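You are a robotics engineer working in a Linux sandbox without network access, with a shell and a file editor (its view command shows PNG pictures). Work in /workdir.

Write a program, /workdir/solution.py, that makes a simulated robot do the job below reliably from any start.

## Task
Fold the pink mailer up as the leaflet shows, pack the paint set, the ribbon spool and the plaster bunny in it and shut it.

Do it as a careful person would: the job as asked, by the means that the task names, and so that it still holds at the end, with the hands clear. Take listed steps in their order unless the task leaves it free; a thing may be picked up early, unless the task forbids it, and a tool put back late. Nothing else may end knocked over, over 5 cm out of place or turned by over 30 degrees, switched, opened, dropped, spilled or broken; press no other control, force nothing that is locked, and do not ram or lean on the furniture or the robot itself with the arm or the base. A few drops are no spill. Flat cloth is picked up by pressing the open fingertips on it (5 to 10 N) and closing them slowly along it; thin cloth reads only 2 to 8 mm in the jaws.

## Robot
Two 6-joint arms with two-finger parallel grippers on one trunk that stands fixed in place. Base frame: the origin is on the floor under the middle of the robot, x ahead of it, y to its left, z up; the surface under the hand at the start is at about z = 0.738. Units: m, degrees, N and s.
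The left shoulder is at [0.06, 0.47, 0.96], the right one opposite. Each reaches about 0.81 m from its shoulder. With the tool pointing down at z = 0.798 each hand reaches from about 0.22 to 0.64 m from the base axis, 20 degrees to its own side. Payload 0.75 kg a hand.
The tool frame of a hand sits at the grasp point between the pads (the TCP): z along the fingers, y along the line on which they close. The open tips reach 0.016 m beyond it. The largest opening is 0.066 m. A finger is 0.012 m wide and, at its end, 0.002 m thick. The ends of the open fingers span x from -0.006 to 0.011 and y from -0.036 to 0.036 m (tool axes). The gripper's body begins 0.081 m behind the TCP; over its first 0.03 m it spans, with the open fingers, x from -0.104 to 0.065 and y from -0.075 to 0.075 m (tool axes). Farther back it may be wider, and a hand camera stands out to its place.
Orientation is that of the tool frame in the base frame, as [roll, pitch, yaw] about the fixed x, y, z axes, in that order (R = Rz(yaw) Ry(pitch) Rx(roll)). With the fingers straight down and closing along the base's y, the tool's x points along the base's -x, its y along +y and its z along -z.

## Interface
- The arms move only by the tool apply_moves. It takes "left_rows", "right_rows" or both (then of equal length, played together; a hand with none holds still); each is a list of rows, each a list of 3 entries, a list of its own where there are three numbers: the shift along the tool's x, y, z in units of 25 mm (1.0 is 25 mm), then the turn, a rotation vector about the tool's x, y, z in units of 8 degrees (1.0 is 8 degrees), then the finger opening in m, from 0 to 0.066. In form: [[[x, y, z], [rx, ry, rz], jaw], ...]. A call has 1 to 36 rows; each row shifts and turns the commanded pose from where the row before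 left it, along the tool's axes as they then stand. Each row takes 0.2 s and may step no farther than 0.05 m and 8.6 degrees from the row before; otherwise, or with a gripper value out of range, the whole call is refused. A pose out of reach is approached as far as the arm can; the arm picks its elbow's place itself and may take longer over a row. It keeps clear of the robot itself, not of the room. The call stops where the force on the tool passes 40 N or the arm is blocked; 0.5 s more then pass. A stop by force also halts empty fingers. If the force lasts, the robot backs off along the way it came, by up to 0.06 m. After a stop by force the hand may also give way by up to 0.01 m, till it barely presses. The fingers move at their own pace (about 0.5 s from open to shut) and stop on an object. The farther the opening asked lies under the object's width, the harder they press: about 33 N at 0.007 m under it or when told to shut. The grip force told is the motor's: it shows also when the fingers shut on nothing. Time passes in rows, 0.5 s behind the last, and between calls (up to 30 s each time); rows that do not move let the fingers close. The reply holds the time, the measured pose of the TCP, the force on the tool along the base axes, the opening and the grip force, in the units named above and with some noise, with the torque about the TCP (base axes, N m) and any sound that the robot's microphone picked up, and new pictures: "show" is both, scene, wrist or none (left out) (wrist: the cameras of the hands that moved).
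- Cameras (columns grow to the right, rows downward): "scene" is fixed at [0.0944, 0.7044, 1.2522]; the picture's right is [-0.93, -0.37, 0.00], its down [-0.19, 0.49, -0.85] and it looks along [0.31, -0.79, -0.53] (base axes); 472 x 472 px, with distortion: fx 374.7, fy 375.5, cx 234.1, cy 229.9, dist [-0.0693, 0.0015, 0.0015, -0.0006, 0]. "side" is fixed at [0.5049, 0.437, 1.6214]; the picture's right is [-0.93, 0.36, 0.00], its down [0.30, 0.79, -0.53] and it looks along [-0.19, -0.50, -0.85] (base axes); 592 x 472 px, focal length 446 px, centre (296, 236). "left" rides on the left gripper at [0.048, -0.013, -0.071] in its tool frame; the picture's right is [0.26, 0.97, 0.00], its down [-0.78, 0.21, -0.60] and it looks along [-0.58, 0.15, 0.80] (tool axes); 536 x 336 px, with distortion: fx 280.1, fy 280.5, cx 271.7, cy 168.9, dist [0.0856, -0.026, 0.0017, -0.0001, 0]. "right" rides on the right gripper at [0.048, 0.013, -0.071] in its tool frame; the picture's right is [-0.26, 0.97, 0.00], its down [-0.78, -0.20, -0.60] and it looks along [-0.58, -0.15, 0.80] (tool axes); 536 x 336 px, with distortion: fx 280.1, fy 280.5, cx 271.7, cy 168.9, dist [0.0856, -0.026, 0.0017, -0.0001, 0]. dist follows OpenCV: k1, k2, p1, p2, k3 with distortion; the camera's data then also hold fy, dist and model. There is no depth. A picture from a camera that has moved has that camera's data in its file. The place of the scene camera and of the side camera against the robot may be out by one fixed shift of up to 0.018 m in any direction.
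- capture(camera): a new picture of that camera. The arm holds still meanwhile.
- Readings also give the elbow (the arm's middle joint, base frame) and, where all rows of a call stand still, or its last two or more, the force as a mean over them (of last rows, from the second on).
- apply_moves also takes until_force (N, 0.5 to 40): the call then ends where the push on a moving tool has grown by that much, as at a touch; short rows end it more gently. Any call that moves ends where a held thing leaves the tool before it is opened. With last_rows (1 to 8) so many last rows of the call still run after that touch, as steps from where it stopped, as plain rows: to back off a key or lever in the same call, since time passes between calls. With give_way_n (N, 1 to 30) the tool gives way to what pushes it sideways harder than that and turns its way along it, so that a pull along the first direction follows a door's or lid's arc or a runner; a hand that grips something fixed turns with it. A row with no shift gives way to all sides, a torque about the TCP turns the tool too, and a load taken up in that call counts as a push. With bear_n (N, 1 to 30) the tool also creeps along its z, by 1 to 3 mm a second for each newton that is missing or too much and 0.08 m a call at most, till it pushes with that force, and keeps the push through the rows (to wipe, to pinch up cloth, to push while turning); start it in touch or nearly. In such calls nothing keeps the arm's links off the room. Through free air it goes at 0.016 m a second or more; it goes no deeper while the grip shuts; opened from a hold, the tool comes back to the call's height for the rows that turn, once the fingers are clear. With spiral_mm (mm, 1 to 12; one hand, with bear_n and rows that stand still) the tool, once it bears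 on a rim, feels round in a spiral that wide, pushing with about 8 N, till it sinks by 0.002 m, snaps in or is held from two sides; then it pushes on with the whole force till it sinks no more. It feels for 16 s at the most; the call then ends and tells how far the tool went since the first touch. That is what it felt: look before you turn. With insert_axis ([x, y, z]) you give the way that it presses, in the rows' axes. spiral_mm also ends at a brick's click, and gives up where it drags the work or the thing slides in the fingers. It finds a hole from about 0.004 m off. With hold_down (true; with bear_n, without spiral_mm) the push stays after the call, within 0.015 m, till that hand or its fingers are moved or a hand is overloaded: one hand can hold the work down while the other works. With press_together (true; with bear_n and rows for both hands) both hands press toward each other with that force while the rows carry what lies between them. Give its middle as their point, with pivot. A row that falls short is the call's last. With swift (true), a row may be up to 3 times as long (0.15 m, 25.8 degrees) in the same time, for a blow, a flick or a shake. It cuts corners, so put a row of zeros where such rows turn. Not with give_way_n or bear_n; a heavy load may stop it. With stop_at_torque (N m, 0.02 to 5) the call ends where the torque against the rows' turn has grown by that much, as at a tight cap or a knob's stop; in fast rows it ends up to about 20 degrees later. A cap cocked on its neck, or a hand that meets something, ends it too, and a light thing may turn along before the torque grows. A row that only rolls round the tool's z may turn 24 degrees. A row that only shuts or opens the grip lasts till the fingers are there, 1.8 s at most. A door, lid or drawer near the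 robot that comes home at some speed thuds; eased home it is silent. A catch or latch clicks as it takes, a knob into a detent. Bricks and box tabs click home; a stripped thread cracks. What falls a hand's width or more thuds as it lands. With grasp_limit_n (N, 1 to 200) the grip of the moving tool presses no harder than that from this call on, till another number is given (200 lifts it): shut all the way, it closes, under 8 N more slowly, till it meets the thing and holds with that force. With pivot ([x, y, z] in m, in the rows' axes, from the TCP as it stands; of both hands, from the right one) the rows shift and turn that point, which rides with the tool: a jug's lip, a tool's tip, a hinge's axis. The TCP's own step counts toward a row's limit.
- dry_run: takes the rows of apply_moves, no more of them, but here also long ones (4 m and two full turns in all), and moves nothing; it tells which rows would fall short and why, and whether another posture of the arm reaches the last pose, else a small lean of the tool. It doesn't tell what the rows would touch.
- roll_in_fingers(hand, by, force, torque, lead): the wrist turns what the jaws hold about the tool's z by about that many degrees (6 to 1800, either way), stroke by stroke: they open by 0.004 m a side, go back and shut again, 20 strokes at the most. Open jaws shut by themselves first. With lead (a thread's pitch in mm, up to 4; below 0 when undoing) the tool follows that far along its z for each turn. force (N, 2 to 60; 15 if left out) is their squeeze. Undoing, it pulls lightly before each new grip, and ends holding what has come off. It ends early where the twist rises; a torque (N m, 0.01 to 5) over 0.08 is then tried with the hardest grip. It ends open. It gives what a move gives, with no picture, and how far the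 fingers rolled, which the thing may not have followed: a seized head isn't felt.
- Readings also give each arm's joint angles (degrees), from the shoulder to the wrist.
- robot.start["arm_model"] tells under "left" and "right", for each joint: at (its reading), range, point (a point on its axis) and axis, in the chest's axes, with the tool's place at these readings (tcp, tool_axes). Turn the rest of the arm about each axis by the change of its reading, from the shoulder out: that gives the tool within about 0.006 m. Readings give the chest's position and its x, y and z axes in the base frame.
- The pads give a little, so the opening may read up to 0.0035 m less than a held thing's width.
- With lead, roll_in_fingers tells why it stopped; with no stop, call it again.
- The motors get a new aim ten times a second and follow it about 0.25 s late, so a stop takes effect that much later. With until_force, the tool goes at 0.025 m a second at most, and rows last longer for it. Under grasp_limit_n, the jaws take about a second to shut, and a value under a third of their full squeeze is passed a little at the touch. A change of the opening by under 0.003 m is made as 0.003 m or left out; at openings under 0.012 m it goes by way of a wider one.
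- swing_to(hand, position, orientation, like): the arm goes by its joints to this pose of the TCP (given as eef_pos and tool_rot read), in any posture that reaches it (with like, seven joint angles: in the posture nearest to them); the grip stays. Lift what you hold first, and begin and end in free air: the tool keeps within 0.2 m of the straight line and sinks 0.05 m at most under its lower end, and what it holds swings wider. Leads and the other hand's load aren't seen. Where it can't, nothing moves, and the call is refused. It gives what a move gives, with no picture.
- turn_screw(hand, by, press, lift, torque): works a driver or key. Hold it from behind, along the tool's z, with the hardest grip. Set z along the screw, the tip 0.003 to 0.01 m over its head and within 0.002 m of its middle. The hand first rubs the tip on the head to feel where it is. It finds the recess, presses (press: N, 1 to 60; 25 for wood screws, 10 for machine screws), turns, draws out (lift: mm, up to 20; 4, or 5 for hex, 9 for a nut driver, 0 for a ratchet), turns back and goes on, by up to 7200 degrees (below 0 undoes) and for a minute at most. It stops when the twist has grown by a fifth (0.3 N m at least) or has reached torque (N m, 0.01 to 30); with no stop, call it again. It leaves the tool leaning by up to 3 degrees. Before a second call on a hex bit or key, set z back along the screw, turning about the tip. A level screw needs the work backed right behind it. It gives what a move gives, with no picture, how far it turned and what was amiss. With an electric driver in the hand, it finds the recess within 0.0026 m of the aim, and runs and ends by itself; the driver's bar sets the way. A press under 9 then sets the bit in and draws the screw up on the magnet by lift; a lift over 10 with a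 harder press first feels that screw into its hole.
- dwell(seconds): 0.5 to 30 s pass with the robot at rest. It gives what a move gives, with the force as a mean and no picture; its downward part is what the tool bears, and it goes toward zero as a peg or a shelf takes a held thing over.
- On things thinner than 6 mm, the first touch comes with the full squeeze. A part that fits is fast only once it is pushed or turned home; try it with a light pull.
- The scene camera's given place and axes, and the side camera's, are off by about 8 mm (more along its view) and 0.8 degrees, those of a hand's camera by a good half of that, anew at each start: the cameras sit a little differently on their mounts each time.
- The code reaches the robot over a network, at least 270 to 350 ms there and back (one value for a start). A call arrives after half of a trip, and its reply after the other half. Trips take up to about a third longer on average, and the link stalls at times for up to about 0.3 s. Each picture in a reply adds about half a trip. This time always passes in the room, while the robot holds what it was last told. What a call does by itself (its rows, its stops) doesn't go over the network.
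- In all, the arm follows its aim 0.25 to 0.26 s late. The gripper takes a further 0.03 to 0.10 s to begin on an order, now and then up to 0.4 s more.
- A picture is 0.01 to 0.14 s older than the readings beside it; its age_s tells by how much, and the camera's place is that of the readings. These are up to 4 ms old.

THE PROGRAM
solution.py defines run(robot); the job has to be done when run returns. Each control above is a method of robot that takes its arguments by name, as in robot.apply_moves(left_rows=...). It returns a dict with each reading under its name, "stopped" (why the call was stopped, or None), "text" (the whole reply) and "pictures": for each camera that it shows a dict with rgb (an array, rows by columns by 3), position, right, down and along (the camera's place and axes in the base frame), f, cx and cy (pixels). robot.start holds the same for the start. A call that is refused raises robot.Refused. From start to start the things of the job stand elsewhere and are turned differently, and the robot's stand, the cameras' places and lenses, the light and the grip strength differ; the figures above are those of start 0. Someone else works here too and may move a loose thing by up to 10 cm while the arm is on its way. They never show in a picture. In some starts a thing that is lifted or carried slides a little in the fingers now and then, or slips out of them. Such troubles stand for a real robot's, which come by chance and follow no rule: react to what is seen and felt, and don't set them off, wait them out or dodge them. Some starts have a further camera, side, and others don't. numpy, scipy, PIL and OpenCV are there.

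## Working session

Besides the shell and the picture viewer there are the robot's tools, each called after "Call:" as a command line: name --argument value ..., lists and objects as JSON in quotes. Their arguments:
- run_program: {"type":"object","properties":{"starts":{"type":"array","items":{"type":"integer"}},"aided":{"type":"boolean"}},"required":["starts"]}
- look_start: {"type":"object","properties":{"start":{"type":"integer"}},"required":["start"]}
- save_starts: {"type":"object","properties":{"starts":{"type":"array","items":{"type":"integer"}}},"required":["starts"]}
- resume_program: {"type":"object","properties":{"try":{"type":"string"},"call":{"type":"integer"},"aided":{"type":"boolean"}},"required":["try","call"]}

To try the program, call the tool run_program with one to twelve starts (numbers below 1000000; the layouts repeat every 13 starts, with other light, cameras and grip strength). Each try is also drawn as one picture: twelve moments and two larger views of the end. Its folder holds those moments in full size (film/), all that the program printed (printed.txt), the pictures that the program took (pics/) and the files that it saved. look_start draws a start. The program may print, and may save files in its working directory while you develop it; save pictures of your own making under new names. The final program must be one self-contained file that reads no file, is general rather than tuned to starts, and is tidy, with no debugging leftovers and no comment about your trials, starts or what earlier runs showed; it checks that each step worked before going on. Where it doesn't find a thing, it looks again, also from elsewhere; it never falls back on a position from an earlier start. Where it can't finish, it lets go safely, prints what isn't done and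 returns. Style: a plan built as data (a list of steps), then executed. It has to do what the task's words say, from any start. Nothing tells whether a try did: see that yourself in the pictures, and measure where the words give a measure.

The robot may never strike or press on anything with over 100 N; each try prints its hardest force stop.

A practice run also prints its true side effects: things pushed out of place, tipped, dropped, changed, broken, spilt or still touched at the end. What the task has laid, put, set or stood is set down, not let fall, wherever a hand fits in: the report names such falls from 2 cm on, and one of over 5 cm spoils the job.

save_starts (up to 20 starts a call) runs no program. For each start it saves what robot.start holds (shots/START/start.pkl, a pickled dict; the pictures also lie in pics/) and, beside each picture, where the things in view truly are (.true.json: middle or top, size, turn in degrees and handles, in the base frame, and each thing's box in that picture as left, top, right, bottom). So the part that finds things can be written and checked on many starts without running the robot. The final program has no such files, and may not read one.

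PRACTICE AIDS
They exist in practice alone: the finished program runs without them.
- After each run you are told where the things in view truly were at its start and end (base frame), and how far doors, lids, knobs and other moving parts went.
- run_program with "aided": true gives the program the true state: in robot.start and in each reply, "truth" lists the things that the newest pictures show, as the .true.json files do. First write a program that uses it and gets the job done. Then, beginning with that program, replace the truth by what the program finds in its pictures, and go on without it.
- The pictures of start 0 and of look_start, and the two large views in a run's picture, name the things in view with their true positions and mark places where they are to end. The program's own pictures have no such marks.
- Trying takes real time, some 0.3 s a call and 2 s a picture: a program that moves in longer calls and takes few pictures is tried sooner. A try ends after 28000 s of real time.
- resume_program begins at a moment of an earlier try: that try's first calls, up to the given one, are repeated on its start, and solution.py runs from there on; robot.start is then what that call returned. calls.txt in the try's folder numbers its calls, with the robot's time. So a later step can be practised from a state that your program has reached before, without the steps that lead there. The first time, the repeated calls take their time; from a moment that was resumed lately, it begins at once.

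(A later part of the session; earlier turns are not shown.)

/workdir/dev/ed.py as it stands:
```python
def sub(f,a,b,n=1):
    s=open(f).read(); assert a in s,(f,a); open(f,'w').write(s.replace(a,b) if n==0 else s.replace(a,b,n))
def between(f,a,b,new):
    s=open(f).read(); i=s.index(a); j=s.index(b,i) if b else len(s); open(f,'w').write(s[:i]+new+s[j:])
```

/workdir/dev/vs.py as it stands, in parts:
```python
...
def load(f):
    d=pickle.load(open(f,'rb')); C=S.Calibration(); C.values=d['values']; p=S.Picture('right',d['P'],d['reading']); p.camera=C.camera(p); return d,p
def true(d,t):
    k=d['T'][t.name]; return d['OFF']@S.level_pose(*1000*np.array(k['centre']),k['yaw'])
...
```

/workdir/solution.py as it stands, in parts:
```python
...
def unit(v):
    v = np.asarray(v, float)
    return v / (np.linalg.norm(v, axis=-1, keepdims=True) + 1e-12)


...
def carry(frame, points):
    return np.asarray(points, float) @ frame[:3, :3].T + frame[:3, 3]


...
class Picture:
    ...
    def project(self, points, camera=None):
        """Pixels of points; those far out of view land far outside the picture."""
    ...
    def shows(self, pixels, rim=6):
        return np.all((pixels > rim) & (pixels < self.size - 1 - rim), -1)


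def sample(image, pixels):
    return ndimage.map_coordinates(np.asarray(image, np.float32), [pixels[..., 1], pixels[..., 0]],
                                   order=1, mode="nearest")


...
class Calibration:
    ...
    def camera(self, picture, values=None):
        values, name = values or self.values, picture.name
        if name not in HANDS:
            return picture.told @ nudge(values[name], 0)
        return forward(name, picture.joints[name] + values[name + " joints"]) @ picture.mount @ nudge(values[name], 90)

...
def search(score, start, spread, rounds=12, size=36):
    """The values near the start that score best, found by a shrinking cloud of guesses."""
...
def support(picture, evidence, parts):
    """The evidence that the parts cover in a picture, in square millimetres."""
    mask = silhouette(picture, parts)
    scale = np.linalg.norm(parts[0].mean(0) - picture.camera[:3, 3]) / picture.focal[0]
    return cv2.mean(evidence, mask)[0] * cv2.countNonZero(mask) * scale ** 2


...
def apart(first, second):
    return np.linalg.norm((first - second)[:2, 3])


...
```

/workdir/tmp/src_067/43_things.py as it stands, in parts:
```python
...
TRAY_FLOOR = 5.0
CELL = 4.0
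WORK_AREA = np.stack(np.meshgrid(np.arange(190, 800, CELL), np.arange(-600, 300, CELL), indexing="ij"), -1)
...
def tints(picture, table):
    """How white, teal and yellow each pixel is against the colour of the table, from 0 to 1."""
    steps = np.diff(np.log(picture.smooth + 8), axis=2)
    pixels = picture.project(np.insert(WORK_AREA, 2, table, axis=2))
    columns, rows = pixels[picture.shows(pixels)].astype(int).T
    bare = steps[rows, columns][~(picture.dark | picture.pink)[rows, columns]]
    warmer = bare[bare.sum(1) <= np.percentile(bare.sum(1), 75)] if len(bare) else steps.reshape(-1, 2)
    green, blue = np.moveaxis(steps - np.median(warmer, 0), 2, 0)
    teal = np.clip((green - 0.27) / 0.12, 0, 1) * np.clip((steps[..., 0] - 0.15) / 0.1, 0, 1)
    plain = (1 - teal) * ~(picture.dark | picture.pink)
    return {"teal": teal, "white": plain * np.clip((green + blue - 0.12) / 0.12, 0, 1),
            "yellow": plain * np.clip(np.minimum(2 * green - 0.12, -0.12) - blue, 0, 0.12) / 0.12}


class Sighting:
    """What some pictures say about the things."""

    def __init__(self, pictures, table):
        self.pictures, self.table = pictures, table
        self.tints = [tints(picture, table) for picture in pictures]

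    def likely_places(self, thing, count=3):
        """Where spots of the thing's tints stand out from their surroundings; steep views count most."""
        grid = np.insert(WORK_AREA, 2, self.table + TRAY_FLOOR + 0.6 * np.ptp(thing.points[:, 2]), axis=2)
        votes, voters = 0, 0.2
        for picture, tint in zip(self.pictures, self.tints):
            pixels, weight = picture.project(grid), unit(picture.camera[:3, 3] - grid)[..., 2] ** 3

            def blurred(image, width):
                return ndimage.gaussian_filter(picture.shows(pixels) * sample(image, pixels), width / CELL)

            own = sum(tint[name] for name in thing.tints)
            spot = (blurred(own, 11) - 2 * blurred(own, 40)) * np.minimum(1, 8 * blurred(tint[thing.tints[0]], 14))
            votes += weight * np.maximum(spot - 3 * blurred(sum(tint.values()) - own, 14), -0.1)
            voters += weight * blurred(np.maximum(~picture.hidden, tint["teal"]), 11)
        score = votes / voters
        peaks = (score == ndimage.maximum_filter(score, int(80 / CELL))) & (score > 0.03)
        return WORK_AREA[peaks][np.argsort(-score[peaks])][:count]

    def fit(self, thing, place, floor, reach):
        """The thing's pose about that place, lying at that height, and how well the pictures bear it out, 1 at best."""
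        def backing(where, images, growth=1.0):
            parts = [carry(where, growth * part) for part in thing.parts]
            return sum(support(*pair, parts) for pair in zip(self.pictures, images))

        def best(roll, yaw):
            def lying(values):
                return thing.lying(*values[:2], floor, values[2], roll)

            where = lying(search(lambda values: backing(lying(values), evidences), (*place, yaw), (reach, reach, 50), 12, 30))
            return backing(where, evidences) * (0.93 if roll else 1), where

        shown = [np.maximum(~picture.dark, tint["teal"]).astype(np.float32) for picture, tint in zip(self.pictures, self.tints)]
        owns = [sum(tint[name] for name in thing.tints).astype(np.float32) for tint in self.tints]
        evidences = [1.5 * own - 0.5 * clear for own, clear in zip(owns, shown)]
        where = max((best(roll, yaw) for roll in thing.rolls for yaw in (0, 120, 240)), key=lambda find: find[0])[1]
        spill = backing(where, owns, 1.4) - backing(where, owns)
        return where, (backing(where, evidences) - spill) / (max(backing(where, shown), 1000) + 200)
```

```bash
cd /workdir && cat src/41_clearance* src/42_tracking* dev/ed.py dev/fake.py; ./mk; ./odd 067 150
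```

```text
# ---------------------------------------------------------------- keeping the hands clear

PLATFORM_FRONT, PLATFORM_END, PLATFORM_TOP = 163.0, 610.0, 826.0
FINGER_SECTIONS = ((0, (-5, 5), 1.5), (-30, (-15, 11.5), 13.6), (-55, (-24, 22), 23), (-70, (-30, 30), 24),
                   (-97, (-30, 30), 25))
BODY_BLOCKS = (((-30, 30), (-75, 75), (-127, -97)), ((-110, -30), (-22, 22), (-162, -115)),
               ((30, 65), (-28, 28), (-127, -88)), ((-36, 36), (-32, 32), (-240, -127)))


class Solid:
    """A union of convex parts, with points all over its surface."""

    def __init__(self, parts):
        self.hulls = [ConvexHull(part) for part in parts]
        shares = np.array([(i, j, 12 - i - j) for i in range(13) for j in range(13 - i)]) / 12
        points = np.vstack([shares @ hull.points[face] for hull in self.hulls for face in hull.simplices])
        corners = np.vstack(parts)
        self.points = np.vstack([corners, points[np.unique(np.round(points / 12), axis=0, return_index=True)[1]]])

    def away(self, points):
        """How far points lie outside, or a little less."""
        return np.min([(points @ hull.equations[:, :3].T + hull.equations[:, 3]).max(-1) for hull in self.hulls], 0)


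@lru_cache(None)
def hand_solid(gap):
    fingers = [[(x, side * (gap / 2 + y), z) for z, xs, thick in FINGER_SECTIONS for x in xs for y in (0, thick)]
               for side in (1, -1)]
    return Solid(fingers + [list(product(*block)) for block in BODY_BLOCKS])


def hands_apart(tips, gaps):
    solids = {hand: hand_solid(round(gaps[hand])) for hand in HANDS}
    return min(solids[hand].away(carry(inverse(tips[hand]) @ tips[other], solids[other].points)).min()
               for hand, other in OTHER.items())


def off_platform(tip, gap):
    """How far a hand keeps from the robot's platform, and from the walls that may stand at its ends."""
    x, y, z = carry(tip, hand_solid(round(gap)).points).T
    return min(np.maximum(x - PLATFORM_FRONT, z - PLATFORM_TOP).min(), PLATFORM_END - np.abs(y).max())


# ---------------------------------------------------------------- following the mailer as it is folded

def search(score, start, spread, rounds=12, size=36):
    """The values near the start that score best, found by a shrinking cloud of guesses."""
    chance, best = np.random.default_rng(0), np.asarray(start, float)
    middle, cloud, top = best, np.diag(np.square(spread)), score(best)
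    for _ in range(rounds):
        guesses = chance.multivariate_normal(middle, cloud, size)
        scores = np.array([score(guess) for guess in guesses])
        order = np.argsort(-scores)[:size // 5]
        if scores[order[0]] > top:
            best, top = guesses[order[0]], scores[order[0]]
        kept = np.vstack([guesses[order], best])
        cloud = 0.4 * cloud + 0.6 * (kept - middle).T @ (kept - middle) / len(kept)
        middle = kept.mean(0)
    return best


def silhouette(picture, parts):
    """The mask that convex parts, each given by its corners, cover in a picture."""
    mask = np.zeros(picture.size[::-1], np.uint8)
    pixels = np.round(16 * picture.project(np.vstack(parts))).astype(np.int32)
    for corners in np.split(pixels, np.cumsum([len(part) for part in parts])[:-1]):
        cv2.fillConvexPoly(mask, cv2.convexHull(corners), 1, shift=4)
    return mask


def support(picture, evidence, parts):
    """The evidence that the parts cover in a picture, in square millimetres."""
    mask = silhouette(picture, parts)
    scale = np.linalg.norm(parts[0].mean(0) - picture.camera[:3, 3]) / picture.focal[0]
    return cv2.mean(evidence, mask)[0] * cv2.countNonZero(mask) * scale ** 2


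CREASES = [name for name in PANELS if PANELS[name].parent]


def rim_points(spacing=4.0):
    """Points along the edges of all panels: the panel's number, the point and the edge's direction."""
    rows = []
    for number, panel in enumerate(PANELS.values()):
        for a, b in zip(panel.corners, np.roll(panel.corners, -1, 0)):
            count = int(np.linalg.norm(b - a) / spacing)
            rows += [(number, a + (b - a) * (i + 0.5) / count, unit(b - a)) for i in range(count)]
    return [np.array(column) for column in zip(*rows)]


RIM_PANEL, RIM_POINTS, RIM_DIRECTIONS = rim_points()


class Shape:
    """The mailer at some place on the table, with some fold angles."""

    def __init__(self, values, table):
        self.frame = level_pose(*values[:2], table, values[2])
        self.folds = dict(zip(CREASES, values[3:]))
        self.frames = np.array([self.frame @ frame for frame in panel_frames(self.folds).values()])

    def parts(self):
        return [carry(frame, panel.corners) for frame, panel in zip(self.frames, PANELS.values())]

    def place(self, panels, points):
        return np.einsum("nij,nj->ni", self.frames[panels, :3, :3], points) + self.frames[panels, :3, 3]


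class RimMatch:
    """The points of a shape's rim that make its outline in a picture, and where the picture shows them."""

    def __init__(self, picture, shape):
        self.picture = picture
        sight = picture.camera[:3, 3] - shape.place(RIM_PANEL, RIM_POINTS)
        facing = np.sign((sight * shape.frames[RIM_PANEL, :3, 2]).sum(1, keepdims=True))
        points = RIM_POINTS + facing * CARD / 2 * Z
        pixels = picture.project(shape.place(RIM_PANEL, points))
        along = unit(picture.project(shape.place(RIM_PANEL, points + 0.1 * RIM_DIRECTIONS)) - pixels)
        normals = facing * along[:, ::-1] * (-1, 1)
        mask = silhouette(picture, shape.parts())
        clear = (picture.shows(pixels) & (sample(picture.hidden, pixels) < 0.1) & (sample(mask, pixels - 4 * normals) > 0.9)
                 & (sample(mask, pixels + 2.2 * normals) + sample(mask, pixels + 5 * normals) < 0.3))
        offset, step = edge_offsets(picture.pinkness, pixels, normals)
        good = (clear & (step > 0.1 * sample(picture.light, pixels - 4 * normals))
                & (sample(picture.pink, pixels - 4 * normals) - sample(picture.pink, pixels + 4 * normals) > 0.8))
        self.panels, self.points, self.normals = RIM_PANEL[good], points[good], normals[good]
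        self.pixels, self.expected = (pixels + normals * offset[:, None])[good], clear.sum()
        self.slack = np.hypot(0.4, picture.focal[0] / np.linalg.norm(sight[good], axis=1))

    def misfit(self, shape):
        pixels = self.picture.project(shape.place(self.panels, self.points))
        return ((pixels - self.pixels) * self.normals).sum(1) / self.slack


def track(pictures, frame, folds, reach, doubts):
    """The shape that fits the pictures best, and the share of its outline that they confirm.

    It is sought about that far from the frame, with each fold as far from its angle as its doubt says.
    """
    table = frame[2, 3]
    prior = np.r_[frame[:2, 3], yaw_of(frame), [folds.get(name, 0) for name in CREASES]]
    spread = np.r_[reach, reach, reach / 2.5, [doubts[name] for name in CREASES]]
    evidences = [((2.0 * picture.pink - 1) * ~picture.dark).astype(np.float32) for picture in pictures]
    loose = np.flatnonzero(np.r_[1, 1, 1, spread[3:] > 5])

    def filled(some):
        values = prior.copy()
        values[loose] = some
        return values

    def score(some):
        parts = Shape(filled(some), table).parts()
        return (sum(support(*pair, parts) for pair in zip(pictures, evidences))
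                - 60 * np.square((filled(some) - prior) / spread).sum())

    def misfit(values):
        shape = Shape(values, table)
        return np.concatenate([match.misfit(shape) for match in matches])

    values = filled(search(score, prior[loose], spread[loose], 6 + 2 * len(loose)))
    for width in (3, 2, 1, 1):
        matches = [RimMatch(picture, Shape(values, table)) for picture in pictures]
        values = fit(lambda x: misfit(x) / width, values, spread / 3, prior, 6)
    confirmed = (np.abs(misfit(values)) < 2).sum() / max(60, sum(match.expected for match in matches))
    return Shape(values, table), confirmed
def sub(f,a,b,n=1):
    s=open(f).read(); assert a in s,(f,a); open(f,'w').write(s.replace(a,b) if n==0 else s.replace(a,b,n))
def between(f,a,b,new):
    s=open(f).read(); i=s.index(a); j=s.index(b,i) if b else len(s); open(f,'w').write(s[:i]+new+s[j:])
"""fake.py layout first last: dry run of the plan's steps against a kinematic stand-in: reach and clearance only"""
import sys,pickle,os,io,contextlib,traceback; sys.path[:0]=['/workdir','/workdir/dev']
import solution as S, numpy as np
from scipy.spatial.transform import Rotation
from design import clr
S.STATE=os.environ.get('ST',f"{'061' if sys.argv[1]=='9' else '065'}_start{sys.argv[1]}/state_2.pkl"); S.FAKE=True; S.body=None; S.TRIES=1; S.VERBOSE=False
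lay,first,S.UPTO=map(int,sys.argv[1:4]); S.FROM=first-1; st=pickle.load(open('/workdir/runs/'+S.STATE,'rb'))
D=np.array(eval(os.environ.get('D','0,0,0')),float)
DONE={3:{'back wall':52},4:{'back wall':79,'lid':-53,'left back ear':-12,'right back ear':-24},5:{'front wall':88,'left front ear':-12,'right front ear':-15},6:{'left back ear':87},7:{'left front ear':87},8:{'right back ear':87},9:{'right front ear':87},
10:{'right outer wall':33,'right inner wall':45},11:{'right outer wall':90,'right wall top':90,'right inner wall':90,'back wall':89,'lid':-58},12:{'left outer wall':33,'left inner wall':45},13:{'left outer wall':90,'left wall top':90,'left inner wall':90},14:{'tuck flap':78},15:{'left lid wing':87},16:{'right lid wing':86},20:{'lid':8}}
exec(os.environ.get('X',''),S.__dict__)
AT={3:S.BACK_WALL_PLACE,5:S.FRONT_WALL_PLACE,6:S.EAR_PLACE,10:S.SIDE_WALL_PLACES['right'],12:S.SIDE_WALL_PLACES['left'],14:S.LID_PLACE,17:S.PACKING_PLACE,20:S.SHUTTING_PLACE}
class Fake:
    class Refused(Exception): pass
    def __init__(s): s.start=dict(st['reading'],pictures={})
    def prepare(s,job):
        z=job.table
        for i in range(first):
            job.folds.update(DONE.get(i,{}))
            if i in AT: job.frame=S.level_pose(*AT[i][:2],z,AT[i][2])
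        job.frame=S.pose((*D[:2],0))@job.frame@S.level_pose(0,0,0,D[2]); job.stand_back()
    def rep(s):
        r=dict(s.start,text='t: click',stopped=None)
        for h,a in S.rig.arms.items():
            T=S.forward(h,a.aim)@S.inverse(S.TIP_FROM_TCP)
            r[h+'_eef_pos']=T[:3,3]/1000; r[h+'_tool_rot']=Rotation.from_matrix(T[:3,:3]).as_euler('xyz',degrees=True); r[h+'_joint angles']=np.insert(a.aim,2,0); r[h+'_finger_gap']=max(a.jaw,W[0])/1000
        return r
    def apply_moves(s,**k): return s.rep()
    dwell=swing_to=apply_moves
W=[2]; S.Rig.look=lambda s,n:None
class Sight:
    def __init__(s,*a): pass
    def fit(s,t,*a): return S.job.loose[t] if t in S.job.loose else S.job.frame@S.job.packed[t],1
    def likely_places(s,t): return []
S.Sighting=Sight; _take=S.take
def take(job,t,plan):
    W[0]=plan.width; q=[job.rig.calibration.joints_for('right',T).round() for T in (plan.take,plan.put)]
    print('PLAN',t.name,'lean',np.degrees(np.arccos(-plan.take[2,2])).round(),*q,plan.put[:2,3].round(),file=sys.stderr); _take(job,t,plan)
S.take=take; _put=S.put
def put(*a): _put(*a); W[0]=2
S.put=put
LAST=[0]; _vet=S.Rig.vet
def v2(s,ways):
    fr=[f for f in traceback.extract_stack() if f.filename.endswith('solution.py')]
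    tips={k:s.tip(k) for k in S.HANDS}; g={k:s.gap(k) for k in S.HANDS}; worst={}; n=len(next(iter(ways.values())))
    def note(k,v,i,lim):
        if v<lim and v<worst.get(k,(1e9,))[0]: worst[k]=(v,i)
    for i,stage in enumerate(zip(*ways.values())):
        for h,a in zip(ways,stage):
            q=s.calibration.joints_for(h,a.pose); tips[h],g[h]=a.pose,a.jaw
            if q is None: note(h[0]+':FAR',0,i,1); continue
            m=np.minimum(q-S.JOINT_RANGE[:,0],S.JOINT_RANGE[:,1]-q); note(f'{h[0]}:J{m.argmin()+1}',m.min(),i,8); note(h[0]+':q3',q[2],i,45)
            note(h[0]+':platform',S.off_platform(S.forward(h,q+S.give(h,q,a.push)),a.jaw),i,22)
        note('hands',S.hands_apart(tips,g),i,9)
        if fr[3].name!='pack':
            for h in ways:
                for t,w in S.job.loose.items(): note('things',S.hand_solid(round(g[h])).away(S.carry(S.inverse(tips[h])@w,t.points)).min(),i,25)
        if os.environ.get('F'):
            for h in list(ways)[:1]:
                for k,v in clr(S.inverse(S.job.frame)@tips[h],g[h],S.job.folds).items(): note(h[0]+':'+k,v,i,3)
    key={k:round(v/3) for k,(v,i) in worst.items()}; new=key!=LAST[0]; LAST[0]=key
    if worst and new and not os.environ.get('Q'): print('VET',fr[3].name,[f for f in fr if f.name not in('follow','move','travel','grip','approach')][-1].line[:48],'|',' '.join(f'{k}={v:.0f}@{i}' for k,(v,i) in worst.items()),f'/{n}',file=sys.stderr)
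    _vet(s,ways)
S.Rig.vet=v2
os.chdir('/workdir/tmp'); b=io.StringIO()
with contextlib.redirect_stdout(b): S.run(Fake())
print('layout',lay,'calls',S.spy.n-st['n'],*[l for l in b.getvalue().split('\n') if any(k in l for k in('TROUBLE','CRASH','FAIL','real'))])
## 067_start10
   locate 565 moved 10 q [92] 
## 067_start11
 T 801 take>check_place the plaster bunny is no longer where it was 
 T 826 take>check_place the plaster bunny is no longer where it was 
 T 851 take>check_place the plaster bunny is no longer where it was 
 T 877 take>check_place the plaster bunny is no longer where it was 
 T 903 take>check_place the plaster bunny is no longer where it was 
19@903 pack the plaster bunny FAIL q88 (341,22,19)  e:4 c:4 c:- e:4 c:4 c:- e:4 c:3 c:- e:3 c:3 c:- | 
## 067_start13
 T 467 roll_side_wall>squeeze_wall the wall does not close up @389,44,-1 t1 BW81 FW89 RBE90 RFE90 RIW123 ROW90 RWT48
   locate 478 moved 12 q [88]  ROW88/52 RWT57/27 RIW122/75
   locate 484 moved 0 q [86]  RIW122/75
   locate 491 moved 1 q [89]  ROW92/52 RIW122/75
   locate 496 moved 0 q [90]  ROW92/51 RIW122/75
## 067_start14
   locate 402 moved 2 q [91]  LBE94/87
 T 553 roll_side_wall>squeeze_wall the wall does not close up @391,-36,1 FW88 LBE90 LFE90 LIW83 LOW89 LWT84
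   locate 564 moved 19 q [82]  LOW72/50 LIW120/48
   locate 570 moved 0 q [76]  LOW73/50 LIW120/48
   locate 577 moved 1 q [82]  LOW74/50 LIW120/48
   locate 582 moved 1 q [85]  LOW75/50 LIW120/48
 T 598 roll_side_wall>squeeze_wall the wall does not close up @391,-37,0 LIW98 LOW90 LWT74 L-57
   locate 609 moved 10 q [83]  LOW63/51 LIW141/58
   locate 615 moved 1 q [78]  LIW141/58
   locate 622 moved 1 q [81]  LOW65/51 LIW141/58
   locate 627 moved 1 q [86]  LOW65/51 LIW141/58
 T 885 take>check_place the plaster bunny is no longer where it was 
   locate 1006 moved 8 q [98] 
## 067_start15
 T 569 roll_side_wall>squeeze_wall the wall does not close up @391,-31,2 LBE90 LFE90 LIW84 LOW89 LWT84
   locate 580 moved 22 q [84]  LOW65/50 LIW121/49
   locate 586 moved 0 q [81]  LIW121/49
   locate 593 moved 3 q [82]  LIW121/49
   locate 598 moved 0 q [92]  LIW121/49
   ! 603 stopped in row 4 (left hand): the held thing left the tool
   locate 667 moved 8 q [90]  LOW92/49 LWT98/54 LIW172/49
   locate 673 moved 1 q [93]  LIW172/49
   locate 680 moved 2 q [95]  LOW92/49 LIW172/49
   locate 1039 moved 9 q [98] 
## 067_start16
   locate 101 moved 1 q [60 60 60 60 60 60] 
   locate 110 moved 2 q [60 60 60 60 60 60] 
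   locate 166 moved 1 q [59 59 59 59 59 59] 
   locate 178 moved 2 q [65 65 65 65 65 65] 
   locate 220 moved 3 q [58 58 58 59 58 59] 
   locate 228 moved 0 q [53 56 56 53 57 55] 
   locate 448 moved 1 q [68 68 68 68 68 68] 
   locate 455 moved 1 q [67 67 67 67 67 67] 
 T 800 take>check_place the plaster bunny is no longer where it was 
 T 824 take>check_place the plaster bunny is no longer where it was 
 T 851 take>check_place the plaster bunny is no longer where it was 
 T 878 take>check_place the plaster bunny is no longer where it was 
 T 903 take>check_place the plaster bunny is no longer where it was 
19@903 pack the plaster bunny FAIL q91 (337,18,22)  e:4 c:4 c:- e:3 c:4 c:- e:2 c:4 c:- e:2 c:4 c:- | 
## 067_start18
   locate 261 moved 1 q [86]  LFE-4/-11
   locate 268 moved 0 q [85]  LFE-2/-11
   locate 273 moved 1 q [80]  LFE-1/-11
   locate 293 moved 2 q [86]  LFE-1/-11
   locate 299 moved 1 q [84]  LFE-1/-11
   locate 306 moved 1 q [82]  LFE-0/-11
 T 813 put the thing has slipped out of the fingers 
## 067_start19
 T 804 stow><genexpr>>set_aside>take>check_place the plaster bunny is no longer where it was 
 T 817 stow><genexpr>>set_aside>take>check_place the plaster bunny is no longer where it was 
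 T 830 stow><genexpr>>set_aside>take>check_place the plaster bunny is no longer where it was 
 T 862 examine>find_things the plaster bunny is not to be seen 
 T 885 examine>find_things the plaster bunny is not to be seen 
19@885 pack the plaster bunny FAIL q95 (338,25,22)  e:- f:4 e:5 c:- e:4 c:- e:182 c:- e:- f:- f:- f:- | 
## 067_start21
 T 779 put something is in the way of setting it down RS(-3,48,104;-68,t1)
 T 858 take>check_place the plaster bunny is no longer where it was 
 T 882 take>check_place the plaster bunny is no longer where it was 
 T 908 take>check_place the plaster bunny is no longer where it was 
 T 935 take>check_place the plaster bunny is no longer where it was 
 T 960 take>check_place the plaster bunny is no longer where it was 
19@960 pack the plaster bunny FAIL q95 (334,25,21)  e:6 c:5 c:- e:4 c:4 c:- e:4 c:4 c:- e:3 c:4 c:- | 
## 067_start25
 T 583 roll_side_wall>squeeze_wall the wall does not close up @393,-38,-1 LBE90 LFE90 LIW84 LOW89 LWT83
   locate 594 moved 22 q [86]  LIW139/49
   locate 600 moved 1 q [81]  LIW139/49
   locate 607 moved 1 q [82]  LIW139/49
   locate 612 moved 1 q [87]  LIW139/49
 T 864 take>check_place the plaster bunny is no longer where it was 
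```

```bash
cd /workdir && ls runs/067_start19/ | grep -v state | tr '\n' ' '; python3 dev/vs.py out/v.png $(ls runs/067_start19/spot_*.pkl | sort -t_ -k3 -n | tail -12)
```

```text
calls.txt film film.png log.pkl pics printed.txt shot_in1_741.pkl shot_in2_783.pkl solution.py spot_51.pkl spot_703.pkl spot_705.pkl spot_716.pkl spot_748.pkl spot_750.pkl spot_761.pkl spot_790.pkl spot_800.pkl spot_802.pkl spot_804.pkl spot_815.pkl spot_817.pkl spot_828.pkl spot_830.pkl spot_841.pkl spot_852.pkl spot_858.pkl spot_862.pkl 
```

View /workdir/out/v.png

```text
The path /workdir/out/v.png does not exist. Please provide a valid path.
```

```bash
cd /workdir && ls -la out; python3 dev/vs.py tmp/v.png $(for n in 790 800 802 804 815 817 828 830 841 852 858 862; do echo runs/067_start19/spot_$n.pkl; done)
```

```text
-rwxr-xr-x 1 agent agent 109 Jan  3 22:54 out
```

View /workdir/tmp/v.png

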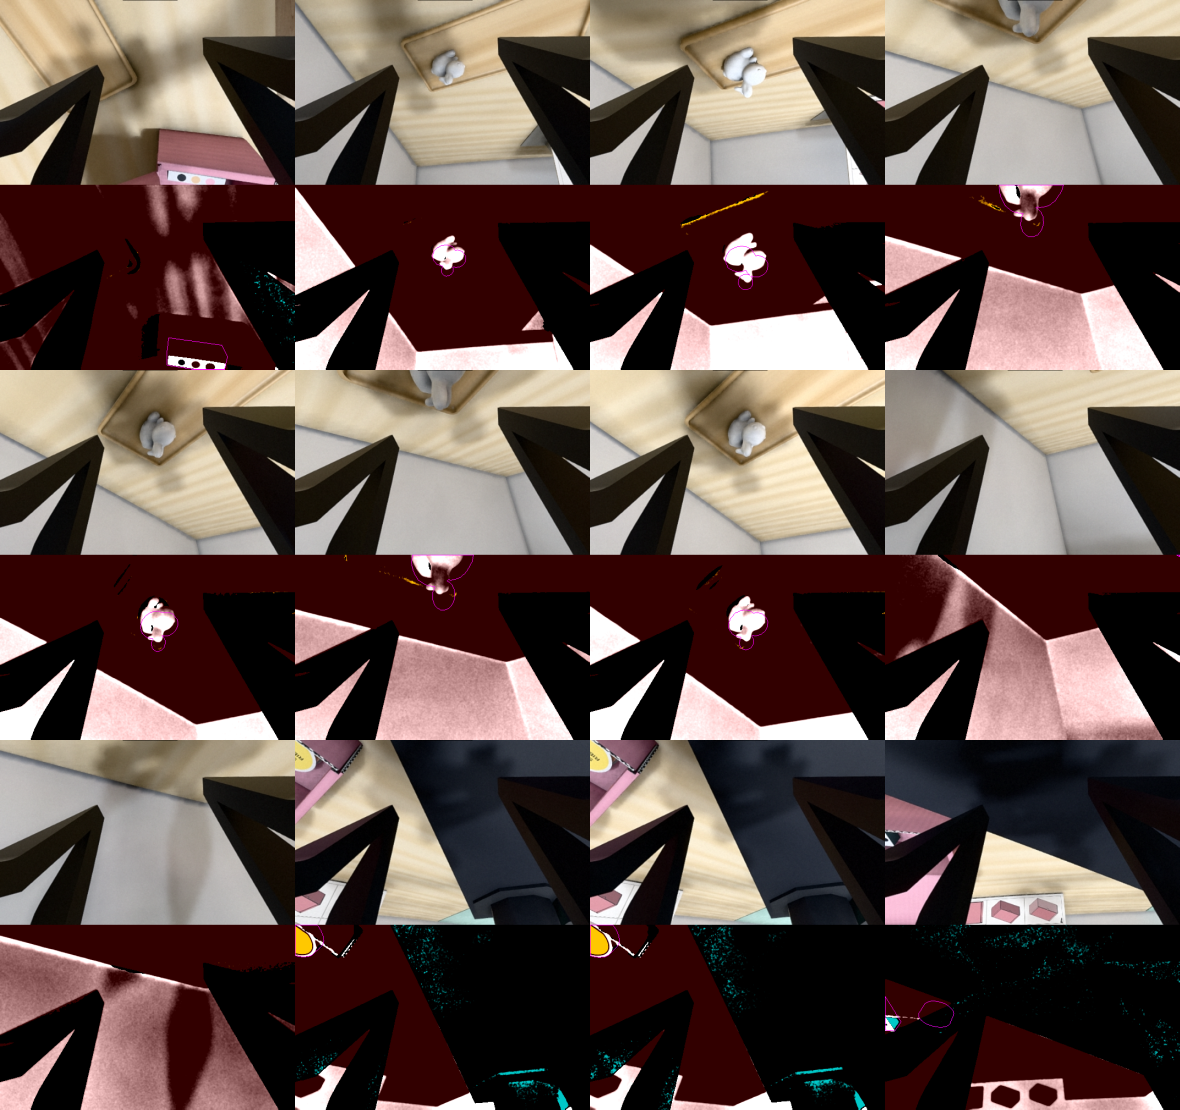

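```bash
cd /workdir && ls runs/067_start19/pics | tail -50 | grep png | tr '\n' ' '; ls runs/067_start19/film; cat tmp/mont.py; grep -n capture runs/067_start19/calls.txt | tail -32 | cut -c1-80
```

```text
877_side.png 878_left.png 879_right.png 881_right.png 882_scene.png 883_side.png 885_right.png 888_right.png 890_right.png 892_right.png 895_right.png 898_right.png 900_right.png 903_right.png 909_scene.png 910_side.png 911_left.png 912_right.png 913_scene.png 914_side.png 916_right.png 918_right.png 921_right.png 923_right.png 926_right.png 00_0s.png
01_209s.png
02_486s.png
03_777s.png
04_963s.png
05_1071s.png
06_1294s.png
07_1378s.png
08_1413s.png
09_1583s.png
10_1696s.png
11_1898s.png
import sys
from PIL import Image, ImageDraw
def mont(files,out,cols=4,scale=1.0,labels=None):
    ims=[Image.open(f).convert('RGB') if isinstance(f,str) else Image.fromarray(f) for f in files]
    w=int(max(i.width for i in ims)*scale);h=int(max(i.height for i in ims)*scale)
    rows=(len(ims)+cols-1)//cols
    M=Image.new('RGB',(w*cols,h*rows))
    for k,i in enumerate(ims):
        i=i.resize((int(i.width*scale),int(i.height*scale)),Image.LANCZOS)
        d=ImageDraw.Draw(i); d.text((3,3),labels[k] if labels else (files[k].split('/')[-1] if isinstance(files[k],str) else str(k)),fill=(0,255,0))
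        M.paste(i,((k%cols)*w,(k//cols)*h))
    M.save(out)
if __name__=='__main__':
    mont(sys.argv[4:],sys.argv[1],int(sys.argv[2]),float(sys.argv[3]))
823:823 1659.7 s capture
824:824 1660.2 s capture
825:825 1660.7 s capture
826:826 1661.1 s capture
828:828 1666.8 s capture
830:830 1672.6 s capture
836:836 1686.5 s capture
837:837 1687.0 s capture
838:838 1687.5 s capture
839:839 1688.0 s capture
841:841 1694.1 s capture
842:842 1696.4 s capture
843:843 1696.9 s capture
845:845 1704.3 s capture
848:848 1715.2 s capture
850:850 1718.9 s capture
852:852 1737.9 s capture
855:855 1748.2 s capture
858:858 1772.2 s capture
860:860 1778.7 s capture
862:862 1803.3 s capture
868:868 1816.7 s capture
869:869 1817.2 s capture
870:870 1817.7 s capture
871:871 1818.2 s capture
872:872 1819.3 s capture
873:873 1819.8 s capture
875:875 1827.6 s capture
877:877 1836.2 s capture
880:880 1848.8 s capture
882:882 1867.0 s capture
885:885 1897.2 s capture
```

View /workdir/runs/067_start19/film.png

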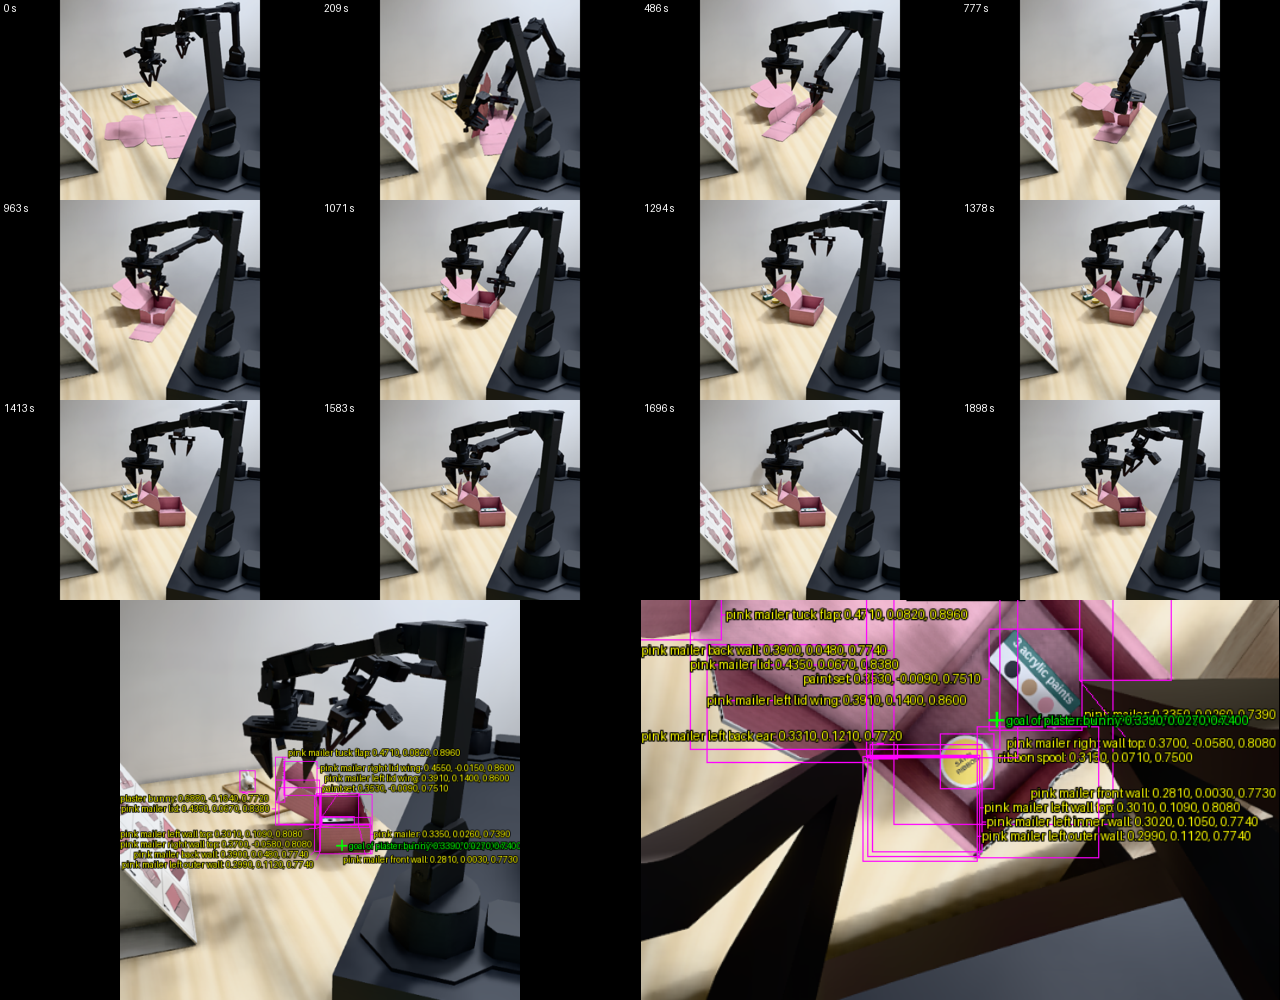

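```bash
cd /workdir && python3 - <<'E'
import sys; sys.path.insert(0,'dev')
from ed import *
f='src/43_things.py'
sub(f,'''    teal = np.clip((green - 0.27) / 0.12, 0, 1) * np.clip((steps[..., 0] - 0.15) / 0.1, 0, 1)
''','''    lit = picture.light > 0.16 * np.percentile(picture.light, 90)
    teal = lit * np.clip((green - 0.27) / 0.12, 0, 1) * np.clip((steps[..., 0] - 0.15) / 0.1, 0, 1)
''')
between(f,'class Sighting',None,'''class Sighting:
    """What some pictures say about the things."""

    def __init__(self, pictures, table):
        self.pictures, self.table = pictures, table
        self.tints = [tints(picture, table) for picture in pictures]
        self.shown = [np.maximum(~picture.dark, tint["teal"]) for picture, tint in zip(pictures, self.tints)]

    def tinted(self, names):
        return [sum(tint[name] for name in names) for tint in self.tints]

    def covered(self, thing, where, images, growth=1.0):
        parts = [carry(where, growth * part) for part in thing.parts]
        return sum(support(*pair, parts) for pair in zip(self.pictures, images))

    def likely_places(self, thing, count=3):
        """Where spots of the thing's tints stand out from their surroundings; steep views count most."""
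        grid = np.insert(WORK_AREA, 2, self.table + TRAY_FLOOR + 0.6 * np.ptp(thing.points[:, 2]), axis=2)
        votes, voters = 0, 0.2
        for picture, tint, own in zip(self.pictures, self.tints, self.tinted(thing.tints)):
            pixels, weight = picture.project(grid), unit(picture.camera[:3, 3] - grid)[..., 2] ** 3

            def blurred(image, width):
                return ndimage.gaussian_filter(picture.shows(pixels) * sample(image, pixels), width / CELL)

            clear = np.maximum(~picture.hidden, own)
            around = blurred(own, 40) / (blurred(clear, 40) + 0.01)
            spot = (blurred(own, 11) - 2 * around) * np.minimum(1, 8 * blurred(tint[thing.tints[0]], 14))
            votes += weight * np.maximum(spot - 3 * blurred(sum(tint.values()) - own, 14), -0.1)
            voters += weight * blurred(clear, 11)
        score = votes / voters
        peaks = (score == ndimage.maximum_filter(score, int(80 / CELL))) & (score > 0.03)
        return WORK_AREA[peaks][np.argsort(-score[peaks])][:count]

    def fit(self, thing, place, floor, reach):
        """The pose about that place, lying at that height, in which the thing covers most of its tints."""
        def best(roll, yaw):
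            def lying(values):
                return thing.lying(*values[:2], floor, values[2], roll)

            def score(values):
                return self.covered(thing, lying(values), evidences) * (0.93 if roll else 1)

            values = search(score, (*place, yaw), (reach, reach, 50), 12, 30)
            return score(values), lying(values)

        evidences = [1.5 * own - 0.5 * shown for own, shown in zip(self.tinted(thing.tints), self.shown)]
        return max((best(roll, yaw) for roll in thing.rolls for yaw in (0, 120, 240)), key=lambda find: find[0])[1]

    def backing(self, thing, where):
        """How well the pictures bear out that the thing lies so: 1 at best, 0 if the place is hidden, -0.5 if it is bare."""
        owns = self.tinted(thing.tints)
        own, telling, shown = (self.covered(thing, where, images) for images in (owns, self.tinted(thing.tints[:1]), self.shown))
        spill = (self.covered(thing, where, owns, 1.4) - own) / (self.covered(thing, where, self.shown, 1.4) - shown + 1)
        return (1.5 * min(own, 8 * telling) - (0.5 + spill) * shown) / (max(shown, 1000) + 200)
''')
E
cat > dev/sp.py <<'E'
"""sp.py glob: backing at the true place, error, and best false match, per spot picture"""
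import sys,glob,numpy as np; sys.path[:0]=['/workdir','/workdir/dev']
import solution as S; from vs import load,true
from multiprocessing import Pool
def one(f):
    d,p=load(f); z=d['frame'][2,3]; s=S.Sighting([p],z); out=[]
    def fit(t,q): e=s.fit(t,q,z+5,14); return e,s.backing(t,e)
    for t in S.THINGS:
        if t.name in d['packed'] or t.name not in d['T']: continue
        w=true(d,t); mine=S.apart(w,d['target'])<20
        ob=s.backing(t,d['old'][t.name]) if t.name in d['old'] and S.apart(d['old'][t.name],w)<10 else 0
        if not mine and d['f']=='check_place' and ob>-.2: continue
        e,b=fit(t,w[:2,3]); L=s.likely_places(t)
        F=[fit(t,q) for q in L if np.linalg.norm(q-d['target'][:2,3])<160 and np.linalg.norm(q-w[:2,3])>30]
        tell=s.covered(t,e,s.tinted(t.tints[:1]))/max(1,s.covered(t,e,s.tinted(t.tints)))
        out.append((f,d['f'][0],round(np.linalg.norm((p.camera-w)[:3,3])),t.name[-5:],mine,b,S.apart(e,w),max([b for e,b in F if S.apart(e,w)>20],default=0),ob,any(np.linalg.norm(q-w[:2,3])<30 for q in L),tell))
    return out
if __name__=='__main__':
    R=sum(Pool(2).map(one,sorted(glob.glob(sys.argv[1]))),[])
    for k in ('t set','spool','bunny'):
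        for lo,hi in ((0,125),(125,185),(185,999)):
            r=[x for x in R if x[3]==k and lo<=x[2]<hi and x[4]]
            if r: print(k,lo,len(r),'backing',np.percentile([x[5] for x in r],[0,10,50]).round(2).tolist(),'err',np.percentile([x[6] for x in r],[50,100]).round(0),'old',round(min(x[8] for x in r),2),'likely',sum(x[9] for x in r),'tell',round(min(x[10] for x in r),2))
    for x in R:
        if x[2]>125 and (x[4] and x[5]<.4 or x[5]>.28 and x[6]>9 or x[8]<-.2) or x[7]>.22: print(x[0][14:-4],*x[1:5],f'b{x[5]:.2f} e{x[6]:.0f} false{x[7]:.2f} old{x[8]:.2f}')
E
./mk; time python3 dev/sp.py 'runs/067_*/spot_*.pkl'
```

```text
t set 0 10 backing [0.6, 0.64, 0.73] err [3. 6.] old 0.58 likely 0 tell 0.21
t set 125 10 backing [0.65, 0.66, 0.73] err [3. 7.] old 0.62 likely 8 tell 0.28
t set 185 20 backing [0.72, 0.74, 0.75] err [2. 5.] old 0 likely 19 tell 0.28
spool 0 11 backing [0.57, 0.63, 0.71] err [2. 6.] old 0.56 likely 8 tell 0.67
spool 125 11 backing [0.75, 0.76, 0.81] err [1. 5.] old 0.71 likely 11 tell 0.71
spool 185 11 backing [0.65, 0.67, 0.69] err [2. 4.] old 0 likely 11 tell 0.77
bunny 0 21 backing [-0.16, -0.13, 0.0] err [12. 89.] old -0.27 likely 11 tell 0.0
bunny 125 24 backing [0.21, 0.28, 0.6] err [4. 6.] old 0.1 likely 24 tell 1.0
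bunny 185 29 backing [0.41, 0.53, 0.66] err [4. 7.] old 0 likely 28 tell 1.0
14/spot_51 f 236 bunny False b0.74 e4 false0.23 old0.00
14/spot_788 e 184 bunny False b0.56 e10 false0.00 old0.47
14/spot_829 e 218 bunny False b0.00 e0 false0.52 old0.00
14/spot_881 f 238 bunny True b0.74 e4 false0.32 old0.00
14/spot_883 e 187 bunny True b0.74 e4 false0.50 old0.73
15/spot_887 e 259 bunny False b0.59 e14 false0.07 old0.54
16/spot_789 c 139 bunny True b0.32 e4 false0.00 old0.31
16/spot_813 c 138 bunny True b0.28 e4 false0.00 old0.26
16/spot_840 c 140 bunny True b0.34 e5 false0.00 old0.33
16/spot_866 c 140 bunny True b0.34 e4 false0.00 old0.32
16/spot_892 c 144 bunny True b0.34 e4 false0.00 old0.33
18/spot_797 e 193 bunny True b0.72 e2 false0.34 old0.25
18/spot_837 e 190 bunny True b0.60 e4 false0.59 old0.54
19/spot_703 e 211 bunny False b0.34 e10 false0.00 old0.35
19/spot_705 c 157 bunny False b0.11 e18 false0.00 old-0.33
19/spot_790 e 275 bunny False b0.00 e0 false0.29 old0.00
19/spot_804 c 129 bunny True b0.21 e5 false0.00 old0.18
19/spot_817 c 128 bunny True b0.28 e6 false-0.07 old0.23
21/spot_758 c 220 bunny False b0.00 e18 false0.00 old-0.42
21/spot_810 f 254 bunny False b0.58 e10 false0.00 old0.00
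21/spot_812 e 224 bunny False b0.48 e24 false0.00 old0.46
21/spot_858 c 135 bunny True b0.23 e4 false0.00 old0.10
25/spot_775 e 205 spool False b0.76 e3 false0.39 old0.76
25/spot_877 c 141 bunny True b0.39 e1 false0.00 old0.31
real	0m58.190s
user	1m50.887s
sys	0m0.606s
```

```bash
cd /workdir && python3 dev/vs.py tmp/v.png runs/067_start{14/spot_829,14/spot_883,18/spot_837,19/spot_705,21/spot_758,21/spot_858,16/spot_813,25/spot_775}.pkl
```

```text
(no output)
```

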